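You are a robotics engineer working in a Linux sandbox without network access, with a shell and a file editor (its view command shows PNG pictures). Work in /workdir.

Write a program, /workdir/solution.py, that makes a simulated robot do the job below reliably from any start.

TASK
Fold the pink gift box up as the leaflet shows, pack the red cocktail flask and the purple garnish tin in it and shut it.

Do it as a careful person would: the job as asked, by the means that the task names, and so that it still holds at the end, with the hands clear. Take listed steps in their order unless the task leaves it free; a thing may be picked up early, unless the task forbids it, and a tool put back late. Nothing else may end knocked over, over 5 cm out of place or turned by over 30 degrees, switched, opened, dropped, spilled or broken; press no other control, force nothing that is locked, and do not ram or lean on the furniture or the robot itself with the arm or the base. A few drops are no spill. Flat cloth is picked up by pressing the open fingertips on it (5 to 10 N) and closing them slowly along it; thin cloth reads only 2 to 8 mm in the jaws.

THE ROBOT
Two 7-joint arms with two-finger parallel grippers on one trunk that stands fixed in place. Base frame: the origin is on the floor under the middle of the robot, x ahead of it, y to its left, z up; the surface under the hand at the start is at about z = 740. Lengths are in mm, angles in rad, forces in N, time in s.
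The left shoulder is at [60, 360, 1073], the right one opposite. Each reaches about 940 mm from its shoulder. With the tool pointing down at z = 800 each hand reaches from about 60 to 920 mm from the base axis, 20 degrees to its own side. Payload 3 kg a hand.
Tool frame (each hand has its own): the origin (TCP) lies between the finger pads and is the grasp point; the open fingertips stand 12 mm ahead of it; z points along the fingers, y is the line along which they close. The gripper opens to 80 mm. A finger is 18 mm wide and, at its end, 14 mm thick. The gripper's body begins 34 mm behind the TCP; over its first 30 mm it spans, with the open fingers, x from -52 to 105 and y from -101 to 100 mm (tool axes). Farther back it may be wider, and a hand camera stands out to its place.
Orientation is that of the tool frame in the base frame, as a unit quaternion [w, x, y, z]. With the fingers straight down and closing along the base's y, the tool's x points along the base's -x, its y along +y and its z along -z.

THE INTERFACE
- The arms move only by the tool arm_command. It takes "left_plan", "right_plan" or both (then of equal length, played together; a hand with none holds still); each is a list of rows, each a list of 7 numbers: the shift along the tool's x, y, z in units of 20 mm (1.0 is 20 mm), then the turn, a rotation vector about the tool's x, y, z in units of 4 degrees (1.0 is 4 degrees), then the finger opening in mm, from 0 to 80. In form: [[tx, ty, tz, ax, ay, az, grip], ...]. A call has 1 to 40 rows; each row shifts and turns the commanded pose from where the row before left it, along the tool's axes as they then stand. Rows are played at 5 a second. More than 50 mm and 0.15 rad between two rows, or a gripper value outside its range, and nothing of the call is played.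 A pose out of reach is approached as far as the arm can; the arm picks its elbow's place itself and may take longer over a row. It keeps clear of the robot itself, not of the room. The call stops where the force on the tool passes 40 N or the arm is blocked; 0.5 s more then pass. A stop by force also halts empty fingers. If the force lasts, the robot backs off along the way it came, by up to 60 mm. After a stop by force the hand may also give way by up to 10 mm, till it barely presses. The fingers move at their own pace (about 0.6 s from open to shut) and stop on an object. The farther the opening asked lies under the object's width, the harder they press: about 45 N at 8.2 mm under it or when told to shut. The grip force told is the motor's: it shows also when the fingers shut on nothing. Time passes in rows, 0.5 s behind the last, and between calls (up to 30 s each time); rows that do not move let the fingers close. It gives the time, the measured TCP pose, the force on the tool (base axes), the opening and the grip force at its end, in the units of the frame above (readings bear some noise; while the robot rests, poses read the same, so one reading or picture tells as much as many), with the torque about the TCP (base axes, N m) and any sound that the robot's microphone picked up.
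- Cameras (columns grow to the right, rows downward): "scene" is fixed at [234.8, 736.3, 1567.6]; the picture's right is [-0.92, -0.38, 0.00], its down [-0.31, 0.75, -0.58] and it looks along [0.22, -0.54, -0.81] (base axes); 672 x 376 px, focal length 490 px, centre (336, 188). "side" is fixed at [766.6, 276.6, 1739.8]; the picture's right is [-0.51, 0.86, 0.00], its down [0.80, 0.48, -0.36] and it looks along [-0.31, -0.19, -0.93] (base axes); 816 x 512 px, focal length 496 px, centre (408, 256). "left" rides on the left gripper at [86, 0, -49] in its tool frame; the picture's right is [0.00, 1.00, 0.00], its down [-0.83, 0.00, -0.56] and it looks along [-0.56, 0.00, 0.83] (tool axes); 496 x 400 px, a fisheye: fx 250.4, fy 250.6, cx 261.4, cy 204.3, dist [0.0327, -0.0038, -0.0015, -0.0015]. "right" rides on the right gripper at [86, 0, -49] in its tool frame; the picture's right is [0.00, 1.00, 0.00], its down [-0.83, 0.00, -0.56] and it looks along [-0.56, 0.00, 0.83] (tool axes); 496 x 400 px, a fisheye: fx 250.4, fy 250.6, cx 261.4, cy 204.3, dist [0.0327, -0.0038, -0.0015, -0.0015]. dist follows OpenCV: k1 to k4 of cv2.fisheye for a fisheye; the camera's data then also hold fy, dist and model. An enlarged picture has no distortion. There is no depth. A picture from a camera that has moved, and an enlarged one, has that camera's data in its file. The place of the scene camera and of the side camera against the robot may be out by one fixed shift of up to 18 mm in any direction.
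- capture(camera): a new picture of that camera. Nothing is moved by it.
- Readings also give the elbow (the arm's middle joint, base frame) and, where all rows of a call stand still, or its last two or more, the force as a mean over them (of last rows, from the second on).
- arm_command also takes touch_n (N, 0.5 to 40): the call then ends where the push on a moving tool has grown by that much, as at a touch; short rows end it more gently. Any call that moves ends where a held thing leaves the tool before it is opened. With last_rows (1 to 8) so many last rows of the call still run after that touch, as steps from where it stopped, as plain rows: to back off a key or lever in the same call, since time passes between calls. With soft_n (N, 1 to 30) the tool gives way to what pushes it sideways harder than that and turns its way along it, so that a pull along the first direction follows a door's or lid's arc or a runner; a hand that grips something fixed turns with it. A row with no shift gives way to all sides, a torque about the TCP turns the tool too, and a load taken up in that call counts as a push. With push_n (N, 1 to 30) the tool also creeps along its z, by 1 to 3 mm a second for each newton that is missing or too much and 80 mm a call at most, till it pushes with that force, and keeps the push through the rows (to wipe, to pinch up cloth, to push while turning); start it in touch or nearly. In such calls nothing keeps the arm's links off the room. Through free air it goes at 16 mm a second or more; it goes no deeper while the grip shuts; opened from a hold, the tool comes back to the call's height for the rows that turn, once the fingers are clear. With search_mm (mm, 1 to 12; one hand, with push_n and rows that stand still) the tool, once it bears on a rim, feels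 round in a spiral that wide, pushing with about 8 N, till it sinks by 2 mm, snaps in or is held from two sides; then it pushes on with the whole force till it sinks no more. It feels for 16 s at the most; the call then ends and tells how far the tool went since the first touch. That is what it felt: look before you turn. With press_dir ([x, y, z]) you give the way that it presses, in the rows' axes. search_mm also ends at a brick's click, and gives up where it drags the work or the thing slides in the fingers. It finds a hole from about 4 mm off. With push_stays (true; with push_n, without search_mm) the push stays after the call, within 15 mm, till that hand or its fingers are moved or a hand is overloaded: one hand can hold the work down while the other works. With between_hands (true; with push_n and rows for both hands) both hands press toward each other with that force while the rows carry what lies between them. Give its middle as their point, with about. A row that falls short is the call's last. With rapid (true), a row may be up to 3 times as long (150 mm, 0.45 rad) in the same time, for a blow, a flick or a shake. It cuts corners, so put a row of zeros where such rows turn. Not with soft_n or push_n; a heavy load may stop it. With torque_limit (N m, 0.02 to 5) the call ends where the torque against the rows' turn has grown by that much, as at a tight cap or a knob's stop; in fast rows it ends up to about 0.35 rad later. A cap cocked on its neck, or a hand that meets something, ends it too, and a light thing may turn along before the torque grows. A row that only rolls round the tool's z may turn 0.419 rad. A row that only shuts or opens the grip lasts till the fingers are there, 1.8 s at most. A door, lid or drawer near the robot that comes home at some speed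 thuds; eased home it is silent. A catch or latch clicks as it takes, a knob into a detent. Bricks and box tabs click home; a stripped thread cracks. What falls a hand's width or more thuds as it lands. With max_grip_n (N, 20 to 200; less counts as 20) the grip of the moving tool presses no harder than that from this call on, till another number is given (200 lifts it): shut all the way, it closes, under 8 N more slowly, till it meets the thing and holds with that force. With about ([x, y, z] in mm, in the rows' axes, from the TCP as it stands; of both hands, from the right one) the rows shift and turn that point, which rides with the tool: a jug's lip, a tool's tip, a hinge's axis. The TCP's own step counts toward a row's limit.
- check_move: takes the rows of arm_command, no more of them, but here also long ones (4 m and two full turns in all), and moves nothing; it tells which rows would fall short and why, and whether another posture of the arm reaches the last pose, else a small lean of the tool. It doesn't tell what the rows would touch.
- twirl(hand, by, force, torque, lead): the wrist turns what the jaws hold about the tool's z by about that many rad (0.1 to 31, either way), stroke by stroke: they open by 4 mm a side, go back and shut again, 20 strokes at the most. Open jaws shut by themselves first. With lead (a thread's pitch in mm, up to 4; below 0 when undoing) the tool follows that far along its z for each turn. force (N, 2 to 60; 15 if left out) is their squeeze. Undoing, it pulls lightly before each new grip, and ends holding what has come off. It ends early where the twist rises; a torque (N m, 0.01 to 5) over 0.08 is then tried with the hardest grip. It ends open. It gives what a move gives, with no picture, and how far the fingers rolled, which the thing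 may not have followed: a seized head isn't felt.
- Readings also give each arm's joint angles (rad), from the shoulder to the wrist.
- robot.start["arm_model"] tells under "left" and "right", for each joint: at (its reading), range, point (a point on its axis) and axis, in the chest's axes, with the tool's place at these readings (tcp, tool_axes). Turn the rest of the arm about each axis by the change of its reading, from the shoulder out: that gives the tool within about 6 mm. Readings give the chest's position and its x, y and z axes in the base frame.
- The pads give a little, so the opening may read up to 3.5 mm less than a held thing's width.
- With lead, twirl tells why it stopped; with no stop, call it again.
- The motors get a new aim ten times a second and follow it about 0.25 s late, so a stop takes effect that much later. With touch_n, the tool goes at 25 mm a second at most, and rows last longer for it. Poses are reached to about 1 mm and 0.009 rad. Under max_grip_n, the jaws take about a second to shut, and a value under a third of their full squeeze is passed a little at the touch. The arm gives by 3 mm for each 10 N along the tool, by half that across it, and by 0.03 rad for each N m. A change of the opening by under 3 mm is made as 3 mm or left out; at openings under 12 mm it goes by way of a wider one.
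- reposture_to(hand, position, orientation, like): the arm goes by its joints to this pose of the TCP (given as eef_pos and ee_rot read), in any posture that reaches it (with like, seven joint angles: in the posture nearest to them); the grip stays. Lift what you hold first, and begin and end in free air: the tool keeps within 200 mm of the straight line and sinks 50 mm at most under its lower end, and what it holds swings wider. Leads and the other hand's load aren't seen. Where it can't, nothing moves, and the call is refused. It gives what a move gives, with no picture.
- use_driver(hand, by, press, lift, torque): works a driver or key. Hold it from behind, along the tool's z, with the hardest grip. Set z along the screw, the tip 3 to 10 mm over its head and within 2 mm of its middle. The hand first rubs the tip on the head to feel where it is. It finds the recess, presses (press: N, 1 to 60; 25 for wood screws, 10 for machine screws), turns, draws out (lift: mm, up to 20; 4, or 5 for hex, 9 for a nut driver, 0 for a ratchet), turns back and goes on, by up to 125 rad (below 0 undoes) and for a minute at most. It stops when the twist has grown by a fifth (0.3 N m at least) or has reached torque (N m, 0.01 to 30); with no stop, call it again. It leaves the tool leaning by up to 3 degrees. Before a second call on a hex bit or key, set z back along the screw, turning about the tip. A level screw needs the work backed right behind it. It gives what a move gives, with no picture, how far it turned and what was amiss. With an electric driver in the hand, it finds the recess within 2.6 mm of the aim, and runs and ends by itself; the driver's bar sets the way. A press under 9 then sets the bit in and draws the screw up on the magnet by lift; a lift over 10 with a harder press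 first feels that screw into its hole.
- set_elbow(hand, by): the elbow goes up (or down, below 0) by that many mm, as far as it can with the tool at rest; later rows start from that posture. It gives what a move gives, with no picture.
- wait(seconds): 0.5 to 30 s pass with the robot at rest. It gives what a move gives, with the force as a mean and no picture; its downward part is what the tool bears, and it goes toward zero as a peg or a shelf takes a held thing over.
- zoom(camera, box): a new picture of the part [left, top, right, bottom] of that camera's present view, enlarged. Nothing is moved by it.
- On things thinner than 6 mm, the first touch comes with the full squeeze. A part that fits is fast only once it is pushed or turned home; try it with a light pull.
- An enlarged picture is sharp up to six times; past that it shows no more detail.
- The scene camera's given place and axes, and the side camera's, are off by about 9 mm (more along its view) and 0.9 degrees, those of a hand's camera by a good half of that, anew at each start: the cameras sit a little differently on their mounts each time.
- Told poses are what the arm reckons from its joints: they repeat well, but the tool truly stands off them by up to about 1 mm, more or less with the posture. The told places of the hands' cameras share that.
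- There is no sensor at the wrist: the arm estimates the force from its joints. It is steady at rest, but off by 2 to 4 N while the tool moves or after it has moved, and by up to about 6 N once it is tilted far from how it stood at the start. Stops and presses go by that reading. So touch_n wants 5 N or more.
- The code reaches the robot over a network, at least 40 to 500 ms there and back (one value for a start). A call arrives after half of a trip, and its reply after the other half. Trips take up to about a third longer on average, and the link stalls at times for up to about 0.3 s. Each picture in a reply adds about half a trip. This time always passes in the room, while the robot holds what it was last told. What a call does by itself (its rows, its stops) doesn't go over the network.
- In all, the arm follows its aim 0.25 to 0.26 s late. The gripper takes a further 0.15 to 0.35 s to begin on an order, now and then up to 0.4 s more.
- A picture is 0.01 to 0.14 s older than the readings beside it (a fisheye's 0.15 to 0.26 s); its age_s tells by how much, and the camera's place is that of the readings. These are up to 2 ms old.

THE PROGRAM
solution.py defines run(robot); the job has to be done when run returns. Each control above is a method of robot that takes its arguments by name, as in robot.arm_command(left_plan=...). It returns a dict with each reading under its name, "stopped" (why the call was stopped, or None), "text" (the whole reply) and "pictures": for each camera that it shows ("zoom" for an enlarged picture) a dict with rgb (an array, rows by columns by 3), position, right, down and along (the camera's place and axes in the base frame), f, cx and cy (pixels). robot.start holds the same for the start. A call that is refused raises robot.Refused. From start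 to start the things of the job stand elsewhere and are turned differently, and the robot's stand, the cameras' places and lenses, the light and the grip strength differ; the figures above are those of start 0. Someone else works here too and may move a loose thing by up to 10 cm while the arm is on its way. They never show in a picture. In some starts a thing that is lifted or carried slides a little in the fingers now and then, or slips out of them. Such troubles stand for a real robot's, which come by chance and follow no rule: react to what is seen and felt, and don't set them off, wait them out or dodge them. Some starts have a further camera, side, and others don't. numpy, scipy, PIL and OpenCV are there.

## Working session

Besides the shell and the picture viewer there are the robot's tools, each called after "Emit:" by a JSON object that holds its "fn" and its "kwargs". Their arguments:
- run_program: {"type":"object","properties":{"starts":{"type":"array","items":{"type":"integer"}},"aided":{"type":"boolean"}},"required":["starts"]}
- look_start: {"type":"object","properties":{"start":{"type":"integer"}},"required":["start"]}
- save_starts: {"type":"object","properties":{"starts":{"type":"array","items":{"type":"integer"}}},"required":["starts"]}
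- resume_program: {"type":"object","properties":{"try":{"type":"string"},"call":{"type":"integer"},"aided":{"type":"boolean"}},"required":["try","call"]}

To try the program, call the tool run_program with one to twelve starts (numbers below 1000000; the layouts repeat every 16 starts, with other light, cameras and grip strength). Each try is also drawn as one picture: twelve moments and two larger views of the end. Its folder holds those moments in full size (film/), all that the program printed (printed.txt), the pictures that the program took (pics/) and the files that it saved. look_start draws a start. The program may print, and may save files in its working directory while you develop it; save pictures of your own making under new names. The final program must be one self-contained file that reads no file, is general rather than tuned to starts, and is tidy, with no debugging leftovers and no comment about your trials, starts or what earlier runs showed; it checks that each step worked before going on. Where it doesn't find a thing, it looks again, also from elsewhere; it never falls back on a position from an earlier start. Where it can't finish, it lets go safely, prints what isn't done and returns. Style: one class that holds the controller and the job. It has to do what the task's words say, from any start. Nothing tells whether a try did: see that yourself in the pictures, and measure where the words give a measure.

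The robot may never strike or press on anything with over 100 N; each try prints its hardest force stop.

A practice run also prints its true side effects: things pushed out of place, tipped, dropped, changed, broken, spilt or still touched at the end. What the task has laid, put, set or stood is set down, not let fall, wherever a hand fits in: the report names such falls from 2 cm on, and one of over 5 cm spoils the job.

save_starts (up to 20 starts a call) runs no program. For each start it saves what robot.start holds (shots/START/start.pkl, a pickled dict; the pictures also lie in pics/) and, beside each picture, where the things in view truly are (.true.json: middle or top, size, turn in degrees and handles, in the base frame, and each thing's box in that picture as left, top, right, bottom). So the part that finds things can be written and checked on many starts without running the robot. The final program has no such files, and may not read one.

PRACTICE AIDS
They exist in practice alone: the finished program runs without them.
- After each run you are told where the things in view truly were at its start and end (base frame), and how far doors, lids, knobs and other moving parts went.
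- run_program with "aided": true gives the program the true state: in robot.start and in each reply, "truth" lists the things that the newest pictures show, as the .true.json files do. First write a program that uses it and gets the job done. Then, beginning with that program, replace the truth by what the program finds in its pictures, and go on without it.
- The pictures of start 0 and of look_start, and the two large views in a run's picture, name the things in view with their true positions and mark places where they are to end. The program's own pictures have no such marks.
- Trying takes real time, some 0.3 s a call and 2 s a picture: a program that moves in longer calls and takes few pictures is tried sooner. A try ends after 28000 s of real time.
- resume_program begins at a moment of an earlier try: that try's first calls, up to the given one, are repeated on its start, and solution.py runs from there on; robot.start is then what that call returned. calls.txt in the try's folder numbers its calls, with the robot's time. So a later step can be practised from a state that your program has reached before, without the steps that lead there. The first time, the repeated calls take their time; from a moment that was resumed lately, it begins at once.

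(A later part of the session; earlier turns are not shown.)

```bash
cd /workdir; ls; wc -l src/*.py dev/*.py solution.py
```

```text
dev
pics
runs
shots
solution.py
src
start0
    23 src/a2_init.py
   143 src/a_head.py
    41 src/b2_things.py
   222 src/b_see.py
   288 src/c_move.py
   422 src/d_hold.py
   337 src/e_job.py
    64 dev/arm.py
    84 dev/devlog.py
    23 dev/e1.py
    23 dev/e10.py
    16 dev/e11.py
    25 dev/e12.py
    18 dev/e13.py
    16 dev/e14.py
    10 dev/e15.py
     7 dev/e16.py
     6 dev/e17.py
    11 dev/e18.py
    14 dev/e19.py
    24 dev/e2.py
    10 dev/e20.py
    12 dev/e21.py
    51 dev/e3.py
    39 dev/e4.py
    29 dev/e5.py
    11 dev/e6.py
    11 dev/e7.py
    31 dev/e8.py
    23 dev/e9.py
    20 dev/geo.py
    94 dev/lib.py
    28 dev/mock.py
    39 dev/mock2.py
    97 dev/mock3.py
    21 dev/mont.py
    38 dev/p1.py
    55 dev/p2.py
    70 dev/p3.py
    35 dev/p4.py
    86 dev/p5.py
    61 dev/p6.py
    30 dev/p7.py
    76 dev/p8.py
    20 dev/rect.py
    12 dev/t1.py
    17 dev/t2.py
    10 dev/t3.py
    22 dev/t4.py
    16 dev/t5.py
    24 dev/t6.py
    17 dev/top.py
    20 dev/trace.py
    26 dev/vt.py
    37 dev/x1.py
  1476 solution.py
  4481 total
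```

```bash
cd /workdir; cat src/a_head.py src/a2_init.py src/c_move.py
```

```text
"""Fold the pink gift box, pack the flask and the tin, and shut the lid.

Box axes: u runs from the lid end to the front, v across it, z up; the origin
is the middle of the base, on the table. Lengths are in mm, angles in degrees.
"""
from contextlib import suppress

import cv2
import numpy as np
from scipy.spatial.distance import cdist
from scipy.spatial.transform import Rotation

TABLE = 740.0
UP = np.array([0.0, 0.0, 1.0])
DOWN = np.diag([-1.0, 1.0, -1.0])   # fingers down, camera toward the robot
HANDS = ('left', 'right')
OTHER = {'left': 'right', 'right': 'left'}
SHOULDER = {'left': np.array([60.0, 360.0]), 'right': np.array([60.0, -360.0])}
PARK = {'left': np.array([450.0, 500.0, 1040.0]), 'right': np.array([440.0, -170.0, 1040.0])}
LOOKOUT = {'left': np.array([440.0, 400.0, 1040.0]), 'right': PARK['right']}
REACH = 785.0                       # of an upright hand, level from its shoulder

TIP = 12.0                          # fingertips ahead of the TCP
PAD_HALF = 8.8                      # half the width of a fingertip
PAD_THICK = 14.3
CARD_HALF = 1.4                     # half the thickness of the card
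CREASE_Z = 1.5                      # creases above the table

WALL = 53.0                         # from the foot crease to the top of a wall
SIDE_V, EAR_U, END_U = 76.5, 78.2, 81.5
LID, WING_V, WING, FLAP = 153.0, 72.3, 44.0, 43.8
FLAP_U = -END_U - WALL - LID
POSE = ('x', 'y', 'yaw')
MOUNT = {(hand, k): 6.0 if k < 3 else 0.6 for hand in HANDS for k in range(6)}   # how far a camera may be out

THINGS = {'flask': (52.0, 90.0), 'tin': (52.0, 52.0)}   # width and length of the body
THING_HEIGHT = 18.0
LEANS = (0, 15, 25, 35, 45)         # a hand that leans reaches farther
CAP = 19.0                          # of the flask, beyond its body

AREA = ((200.0, 1100.0), (-700.0, 850.0))   # where things are looked for
CELL, FINE_CELL = 5.0, 2.0
MAP_ORIGIN = np.array([340.0, 140.0])       # the base's middle in the map of panels
EDGE_NOISE = 2.0                            # pixels


def rot(axis, degrees):
    """Rotation matrix about an axis."""
    axis = np.asarray(axis, float)
    return cv2.Rodrigues(axis * (np.radians(degrees) / np.linalg.norm(axis)))[0]


def unit(degrees):
    """Unit vector in a plane."""
    return np.array([np.cos(np.radians(degrees)), np.sin(np.radians(degrees))])


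def upright(heading):
    """Turn of a tool that points down with its camera toward a heading."""
    return rot(UP, heading + 180) @ DOWN


def ramp(value, low, high):
    """0 at low, 1 at high and level beyond them."""
    return np.clip((value - low) / (high - low), 0, 1)


def part(kind, sign):
    """Name of the panel of a pair that lies on the given side of v."""
    return kind + ('+' if sign > 0 else '-')


def blank_panels():
    """The flat blank: name -> (parent, point on the crease, way out, outline).

    The side of an outline that closes it, last corner to first, is its crease.
    """
    def both(half):
        return half + [(u, -v) for u, v in half[::-1]]

    panels = {
        'base': (None, None, None, both([(-81.5, 76.5), (81.5, 76.5)])),
        'front': ('base', (81.5, 0), (1, 0), both([(81.5, 77.8), (134.5, 77.8)])),
        'rim': ('front', (134.5, 0), (1, 0), both([(134.5, 75.0), (141.3, 75.0)])),
        'inner': ('rim', (141.3, 0), (1, 0), both(
            [(141.3, 73.8), (191.4, 70.8), (191.4, 59), (194.4, 57), (194.4, 26), (191.4, 24)])),
        'back': ('base', (-81.5, 0), (-1, 0), both([(-81.5, 76.3), (-134.5, 76.3)])),
        'lid': ('back', (-134.5, 0), (-1, 0), both([(-134.5, 73.0), (-288.3, 73.0)])),
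        'flap': ('lid', (-288.0, 0), (-1, 0), both([(-288.3, 67), (-332.1, 55.3)])),
    }
    side = [(-78.2, 76.5), (-78.2, 129.3), (78.2, 129.3), (78.2, 76.5)]
    wing = [(-141.8, 72.3), (-143.8, 81), (-150.2, 90), (-160.3, 99), (-174, 108),
            (-190, 116.3), (-263.8, 116.3), (-281, 72.3)]
    for sv in (1, -1):
        panels[part('side', sv)] = ('base', (0, sv * SIDE_V), (0, sv), [(u, sv * v) for u, v in side])
        panels[part('wing', sv)] = ('lid', (0, sv * WING_V), (0, sv), [(u, sv * v) for u, v in wing])
        for su, kind, end in ((1, 'front ear', 137.3), (-1, 'back ear', 139.0)):
            ear = [(78.2, 79.5), (end, 79.5), (end, 117.3), (end - 19.8, 127.5), (78.2, 127.5)]
            panels[part(kind, sv)] = (part('side', sv), (su * EAR_U, 0), (su, 0),
                                      [(su * u, sv * v) for u, v in ear])
    return panels


def outline_samples(panels, spacing=7.0):
    """Points along all outlines, with their tangents and outward normals.

    'kind' is 0 at a corner, 1 on a crease, 2 on a cut edge and 3 in a tab slot.
    """
    rows = []
    for index, (parent, _, _, outline) in enumerate(panels.values()):
        corners = np.array(outline, float)
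        winding = np.sign(cv2.contourArea(corners.astype(np.float32), True))
        for k, start in enumerate(corners):
            step = corners[(k + 1) % len(corners)] - start
            length = np.linalg.norm(step)
            along = step / length
            out = winding * np.array([along[1], -along[0]])
            joined = any(p[0] == list(panels)[index] and out @ p[2] > 0.99 for p in panels.values())
            kind = 1 if joined or parent is None or k == len(corners) - 1 else 2
            count = int(round(length / spacing))
            rows.append([*start, *along, *out, index, 0])
            rows += [[*(start + step * (j + 0.5) / count), *along, *out, index, kind] for j in range(count)]
    rows += [[74.5, sv * v, 0, 1, 1, 0, 0, 3] for sv in (1, -1) for v in np.arange(28, 57, spacing)]
    rows = np.array(rows)

    def spatial(first):
        return np.column_stack([rows[:, first:first + 2], np.zeros(len(rows))])
    return {'at': spatial(0), 'along': spatial(2), 'out': spatial(4),
            'panel': rows[:, 6].astype(int), 'kind': rows[:, 7].astype(int)}


PANELS = blank_panels()
SAMPLES = outline_samples(PANELS)
RINGS = [np.flatnonzero((SAMPLES['panel'] == i) & (SAMPLES['kind'] < 3)) for i in range(len(PANELS))]


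def read(image, pixels):
    """Values of an image at sub-pixel places; zero outside of it."""
    grid = (np.asarray(pixels, np.float32) - 0.5).reshape(-1, pixels.shape[-2], 2)
    values = cv2.remap(image, grid[..., 0], grid[..., 1], cv2.INTER_LINEAR)
    return values.reshape(pixels.shape[:-1] + image.shape[2:])


class GiftBoxJob:
    """Sees with the two hand cameras, moves both arms and does the job step by step.

    One hand holds the card while the other folds a panel. Card springs back, so
    panels are bent past their place and held there for a while.
    """

    def __init__(self, robot):
        self.robot = robot
        self.reading = robot.start
        self.aim = {hand: self.pose(hand) for hand in HANDS}
        self.opening = {hand: float(np.clip(self.reading[hand + '_gripper_width'], 0, 80)) for hand in HANDS}
        self.holder = None          # the hand that holds the card
        self.pinching = False       # whether it does so by the near side wall, or by pressing
        self.clicks = self.tries = 0
        self.cast = {}              # the table's colour in each camera
        self.state = dict.fromkeys([*POSE, *PANELS, *MOUNT], 0.0)
        self.edge = self.table_end = self.station = None
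        self.things = {}
        self.panel_map = np.zeros((280, 540), np.float32)
        for index, panel in enumerate(PANELS.values()):
            cv2.fillPoly(self.panel_map, [np.rint(panel[3] + MAP_ORIGIN - 0.5).astype(np.int32)], index + 1)

    # ------------------------------------------------------------ arms

    def call(self, control, **arguments):
        """Use one of the robot's controls and keep its readings."""
        try:
            reply = getattr(self.robot, control)(**arguments)
        except self.robot.Refused as refusal:
            raise RuntimeError(f'the robot refused: {refusal}') from refusal
        if 'left_eef_pos' in reply:
            self.reading = reply
            self.clicks += sum(line.count('click') for line in reply['text'].splitlines() if line.startswith('heard'))
        return reply

    def pose(self, hand):
        """Measured place and turn of a tool."""
        w, x, y, z = self.reading[hand + '_ee_rot']
        return np.array(self.reading[hand + '_eef_pos'], float), Rotation.from_quat([x, y, z, w]).as_matrix()

    def force(self, hand):
        return np.array(self.reading.get(hand + '_mean force', self.reading[hand + '_ft_force']))

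    def width(self, hand):
        return self.reading[hand + '_gripper_width']

    def tip_height(self, hand):
        """How far the lowest edge of a hand's fingertips is above the table."""
        place, axes = self.pose(hand)
        reach = np.abs(axes[2, :2]) @ [PAD_HALF, (self.width(hand) + PAD_THICK) / 2]
        return place[2] + TIP * axes[2, 2] - reach - TABLE

    def rows(self, hand, way, step, turn):
        """Rows that take a hand along a way of (place, turn) or (place, turn, opening)."""
        (place, axes), opening, rows = self.aim[hand], self.opening[hand], []
        for goal, goal_axes, *change in way:
            opening = change[0] if change else opening
            spin = Rotation.from_matrix(axes.T @ goal_axes).as_rotvec()
            count = max(1, int(np.ceil(max(np.linalg.norm(goal - place) / step, np.linalg.norm(spin) / turn))))
            for _ in range(count):
                rows.append([*(axes.T @ (goal - place) / count / 20), *(np.degrees(spin) / count / 4), opening])
                axes = axes @ Rotation.from_rotvec(spin / count).as_matrix()
            place, axes = goal, goal_axes
        return [[float(value) for value in row] for row in rows], opening

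    def play(self, ways, step=40.0, turn=0.14, rest=0, **options):
        """Move hands along their ways together, then rest for some rows; raises if they are stopped."""
        plans = {}
        for hand, way in ways.items():
            plans[hand], self.opening[hand] = self.rows(hand, way, step, turn)
            self.aim[hand] = way[-1][:2] if way else self.aim[hand]
        length = max(map(len, plans.values())) + rest
        for hand, plan in plans.items():
            plan += [[0.0] * 6 + [float(self.opening[hand])]] * (length - len(plan))
        for first in range(0, length, 40):
            try:
                reply = self.call('arm_command', **options,
                                  **{hand + '_plan': plan[first:first + 40] for hand, plan in plans.items()})
                if reply['stopped'] or 'out of reach' in reply['text']:
                    raise RuntimeError(reply['stopped'] or 'a pose is out of reach')
            except RuntimeError:
                self.aim.update({hand: self.pose(hand) for hand in ways})
                raise

    def move(self, hand, way, **options):
        self.play({hand: way}, **options)

    def grip(self, hand, opening):
        """Open or shut the fingers; gives how far apart they end."""
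        self.opening[hand] = opening
        self.move(hand, [], rest=2)
        return self.width(hand)

    def dwell(self, seconds):
        self.call('wait', seconds=seconds)

    def feasible(self, *legs):
        """Whether the arms can follow these (hand, way) legs, one hand after the other."""
        for step, turn in ((50, 0.15), (100, 0.3), (250, 0.7), (1000, 1.5)):
            parts = [self.rows(hand, way, step, turn)[0] for hand, way in legs]
            if sum(map(len, parts)) <= 40:
                break
        plans = {hand + '_plan': [row if other == hand else [0.0] * 6 + [float(self.opening[hand])]
                                  for (other, _), rows in zip(legs, parts) for row in rows]
                 for hand, _ in legs}
        return not any('short' in key for key in self.call('check_move', **plans))

    @staticmethod
    def heading(hand, axes):
        """Where a hand's camera points round the vertical, counted within the range of its wrist."""
        low = -55 if hand == 'left' else 55
        return (np.degrees(np.arctan2(axes[1, 0] + axes[0, 1], axes[0, 0] - axes[1, 1])) - low) % 360 + low

    def routes(self, hand, goal, opening, lowest=130.0, margin=60.0):
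        """Ways to a pose over the top of the box: straight, then by the hand's own side."""
        top = max(TABLE + lowest, self.outline(self.state)[:, 2].max() + margin)
        own = self.axes[:, 0] * (1 if hand == 'left' else -1)

        def raised(pose, extra=0.0):
            return np.array([*pose[0][:2], max(pose[0][2], top + extra)]), pose[1]

        def aside(pose):
            return pose[0] + own * max(0, 200 - own @ (pose[0] - self.at(0, 0, 0))), pose[1]

        def across(start, end):
            first, last = self.heading(hand, start[1]), self.heading(hand, end[1])
            halfway = [((start[0] + end[0]) / 2, upright((first + last) / 2))] if abs(first - last) > 100 else []
            return [(*pose, opening) for pose in halfway + [end]]
        for extra in (0, 80):
            start, end = raised(self.aim[hand], extra), raised(goal, extra)
            yield [start, *across(start, end), goal]
            yield [start, aside(start), *across(aside(start), aside(end)), end, goal]

    def straighten(self, hand):
        """Bring an elbow, which wanders as the arm moves, back over the line from shoulder to wrist."""
        joints, place = np.array(self.reading[hand + '_joint angles']), self.pose(hand)[0]
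        free = place[2] > TABLE + 90 and np.linalg.norm(place - self.pose(OTHER[hand])[0]) > 200
        if free and abs(joints[2]) > 0.2:
            like = joints + np.clip(joints[2], -0.4, 0.4) * np.array([np.cos(joints[1]), 0, -1, 0, 0, 0, 0])
            with suppress(RuntimeError):
                self.call('reposture_to', hand=hand, position=place.tolist(),
                          orientation=list(self.reading[hand + '_ee_rot']), like=like.tolist())
            self.aim[hand] = self.pose(hand)

    def travel(self, hand, goal, opening=80.0, **options):
        """Go to a pose in free air by the first route that is open."""
        self.straighten(hand)
        for way in self.routes(hand, goal, opening, **options):
            if self.feasible((hand, way)):
                self.move(hand, way, rest=2)
                self.aim[hand] = self.pose(hand)
                return
        raise RuntimeError(f'the {hand} hand finds no way')

    def rise(self, hand, height):
        """Take the load off a hand and lift it straight up."""
        place, axes = self.pose(hand)[0], self.aim[hand][1]
        self.move(hand, [(place, axes), (place + UP * height, axes)])

    def let_go(self, hand, opening=36.0, back=35.0, up=60.0):
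        """Open the fingers, draw them back along themselves and lift the hand."""
        self.move(hand, [(self.pose(hand)[0], self.aim[hand][1])])
        self.grip(hand, max(opening, self.opening[hand]))
        place, axes = self.aim[hand]
        place = place - axes[:, 2] * back
        self.move(hand, [(place, axes), (place + UP * up, axes)])

    def release(self):
        """The holding hand lets the card go."""
        hand, self.holder = self.holder, None
        if hand:
            if self.pinching:
                self.let_go(hand)
            else:
                self.rise(hand, 90)

    def park(self, *hands):
        """Take hands up to their places of rest."""
        for hand in hands or sorted(HANDS, key=lambda name: -self.aim[name][0][2]):
            if np.linalg.norm(self.aim[hand][0] - PARK[hand]) > 20:
                self.travel(hand, (PARK[hand], DOWN))

    # ------------------------------------------------------------ poses at the box

    @property
    def facing(self):
        """1 while the front of the box points to the robot's left, else -1."""
        return 1 if unit(self.state['yaw'])[1] >= 0 else -1

    @property
    def axes(self):
        """The box's axes, turned so that u points to the robot's left and v toward it."""
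        return rot(UP, self.state['yaw'] + 90 * (1 - self.facing))

    def at(self, u, v, z):
        return np.array([self.state['x'], self.state['y'], TABLE]) + self.axes @ np.array([u, v, z], float)

    def side(self, sv):
        """Name of the near (1) or the far (-1) side wall."""
        return part('side', sv * self.facing)

    def tool(self, point, azimuth, lean_u=0.0, lean_v=0.0, spot=(0, 0, TIP)):
        """The pose that puts a spot of the tool on a point of the box.

        The camera points along the azimuth (0 is +u); the wrist leans toward +u and +v.
        """
        axes = self.axes @ rot((1, 0, 0), -lean_v) @ rot((0, 1, 0), lean_u) @ upright(azimuth)
        return self.at(*point) - axes @ np.array(spot, float), axes

    def on_tips(self, point, azimuth, lean):
        """The pose whose lowest edge of the fingertips is at a point."""
        slope = self.tool(point, azimuth, lean)[1][2, 0]
        return self.tool(point, azimuth, lean, spot=(-PAD_HALF * np.sign(round(slope, 2)), 0, TIP))

    def along_u(self, u, z, lean, offset):
        """The pose with the fingers closing along u and this offset from between their tips at (u, z)."""
        sign = np.sign(self.tool((0, 0, 0), 90, lean)[1][:, 1] @ self.axes[:, 0])
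        return self.tool((u, 0, z), 90, lean, spot=(0, sign * offset, TIP))

    def astride(self, u, azimuth, angle, radius, lean=0.0):
        """The pose astride the near side wall when that stands at an angle."""
        v, z = np.array([SIDE_V, CREASE_Z]) + radius * unit(angle)
        return self.tool((u, v, z), azimuth, lean, 90 - angle, (0, 0, 0))

    @staticmethod
    def swung(pose, centre, axis, degrees):
        """A pose turned about an axis through a centre."""
        turn = rot(axis, degrees)
        return centre + turn @ (pose[0] - centre), turn @ pose[1]

    # ------------------------------------------------------------ looking

    def capture(self, hand):
        return self.make_view(hand, self.call('capture', camera=hand)['pictures'][hand])

    def fit(self, views, state, panels=()):
        """Fit the box's pose and folds to views; gives the state, or None if they do not bear it out."""
        spread = {'x': 8.0, 'y': 8.0, 'yaw': 3.0}
        spread.update({name: 2.0 for name in PANELS if state[name] > 10})
        for last in (False, True):
            fitted = self.refine(views, state, spread, (14, 9, 5))[0]
            for name in panels:
                fitted = self.scan(views, fitted, name, 0, 111)
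            fitted, _, count, share = self.refine(views, fitted, {**spread, **dict.fromkeys(panels, 5.0)}, (5, 3, 3))
            if count >= 40 and share >= 0.7:
                return fitted
            if not last:
                state = self.slide(views, state)
        return None

    def observe(self, hand, *panels):
        """Measure the box, above all these panels, from where a hand is; gives how far it had moved."""
        state = self.fit([self.capture(hand)], self.state, panels)
        if state is None:
            raise RuntimeError('the box does not look as it should')
        moved = np.hypot(state['x'] - self.state['x'], state['y'] - self.state['y'])
        moved += 2 * abs(state['yaw'] - self.state['yaw'])
        self.state = state
        return moved

    def viewpoint(self, hand, end=False):
        """The pose at a hand's own end of the box from which it sees the work."""
        if hand == 'left':
            return self.tool((210, 20, 140), 0)
        if self.state['back'] > 8:
            return self.tool((-200, 70, 260), 90)
        return self.tool((-390, 40, 140), 135) if end else self.tool((-200, 20, 140), 180)

    def look(self, hand, *panels, end=False):
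        """Take a hand to its viewpoint, the other one out of its way, and measure the box."""
        viewpoint, other = self.viewpoint(hand, end), OTHER[hand]
        if other != self.holder and np.linalg.norm(viewpoint[0] - self.aim[other][0]) < 150:
            self.travel(other, self.viewpoint(other))
        if np.linalg.norm(viewpoint[0] - self.aim[hand][0]) > 15:
            self.travel(hand, viewpoint)
        self.observe(hand, *panels)

    def approach(self, hand, goal, opening, *panels):
        """Travel to a pose over the box and make sure that the box is still there."""
        self.travel(hand, goal, opening)
        if self.observe(hand, *panels) > 25:
            raise RuntimeError('the box has been moved')

    def overviews(self):
        """Pairs of pictures of the table from above, each from other places."""
        self.park()
        for shift in ((0, 0, 0), (120, -120, 40), (60, 120, 40), (-70, 0, 80)):
            self.play({hand: [(LOOKOUT[hand] + shift, DOWN)] for hand in HANDS}, rest=2)
            yield [self.capture(hand) for hand in HANDS]

    def find_box(self, *panels):
        """Find the box again from above, wherever it is."""
        for views in self.overviews():
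            state = self.fit(views, self.state, panels) or self.fit(views, self.search_table(views, self.state), panels)
            if state:
                self.state = state
                return
        raise RuntimeError('the box is not to be seen')

    def find(self, name, hand='right'):
        """Find the flask or the tin, first from where a hand is."""
        found = self.find_thing([self.capture(hand)], name)
        if not found:
            found = next(filter(None, (self.find_thing(views, name) for views in self.overviews())), None)
        if not found:
            raise RuntimeError(f'the {name} is not to be seen')
        moved = np.linalg.norm(found[0] - self.things[name][0]) if name in self.things else np.inf
        self.things[name] = found
        return moved
```

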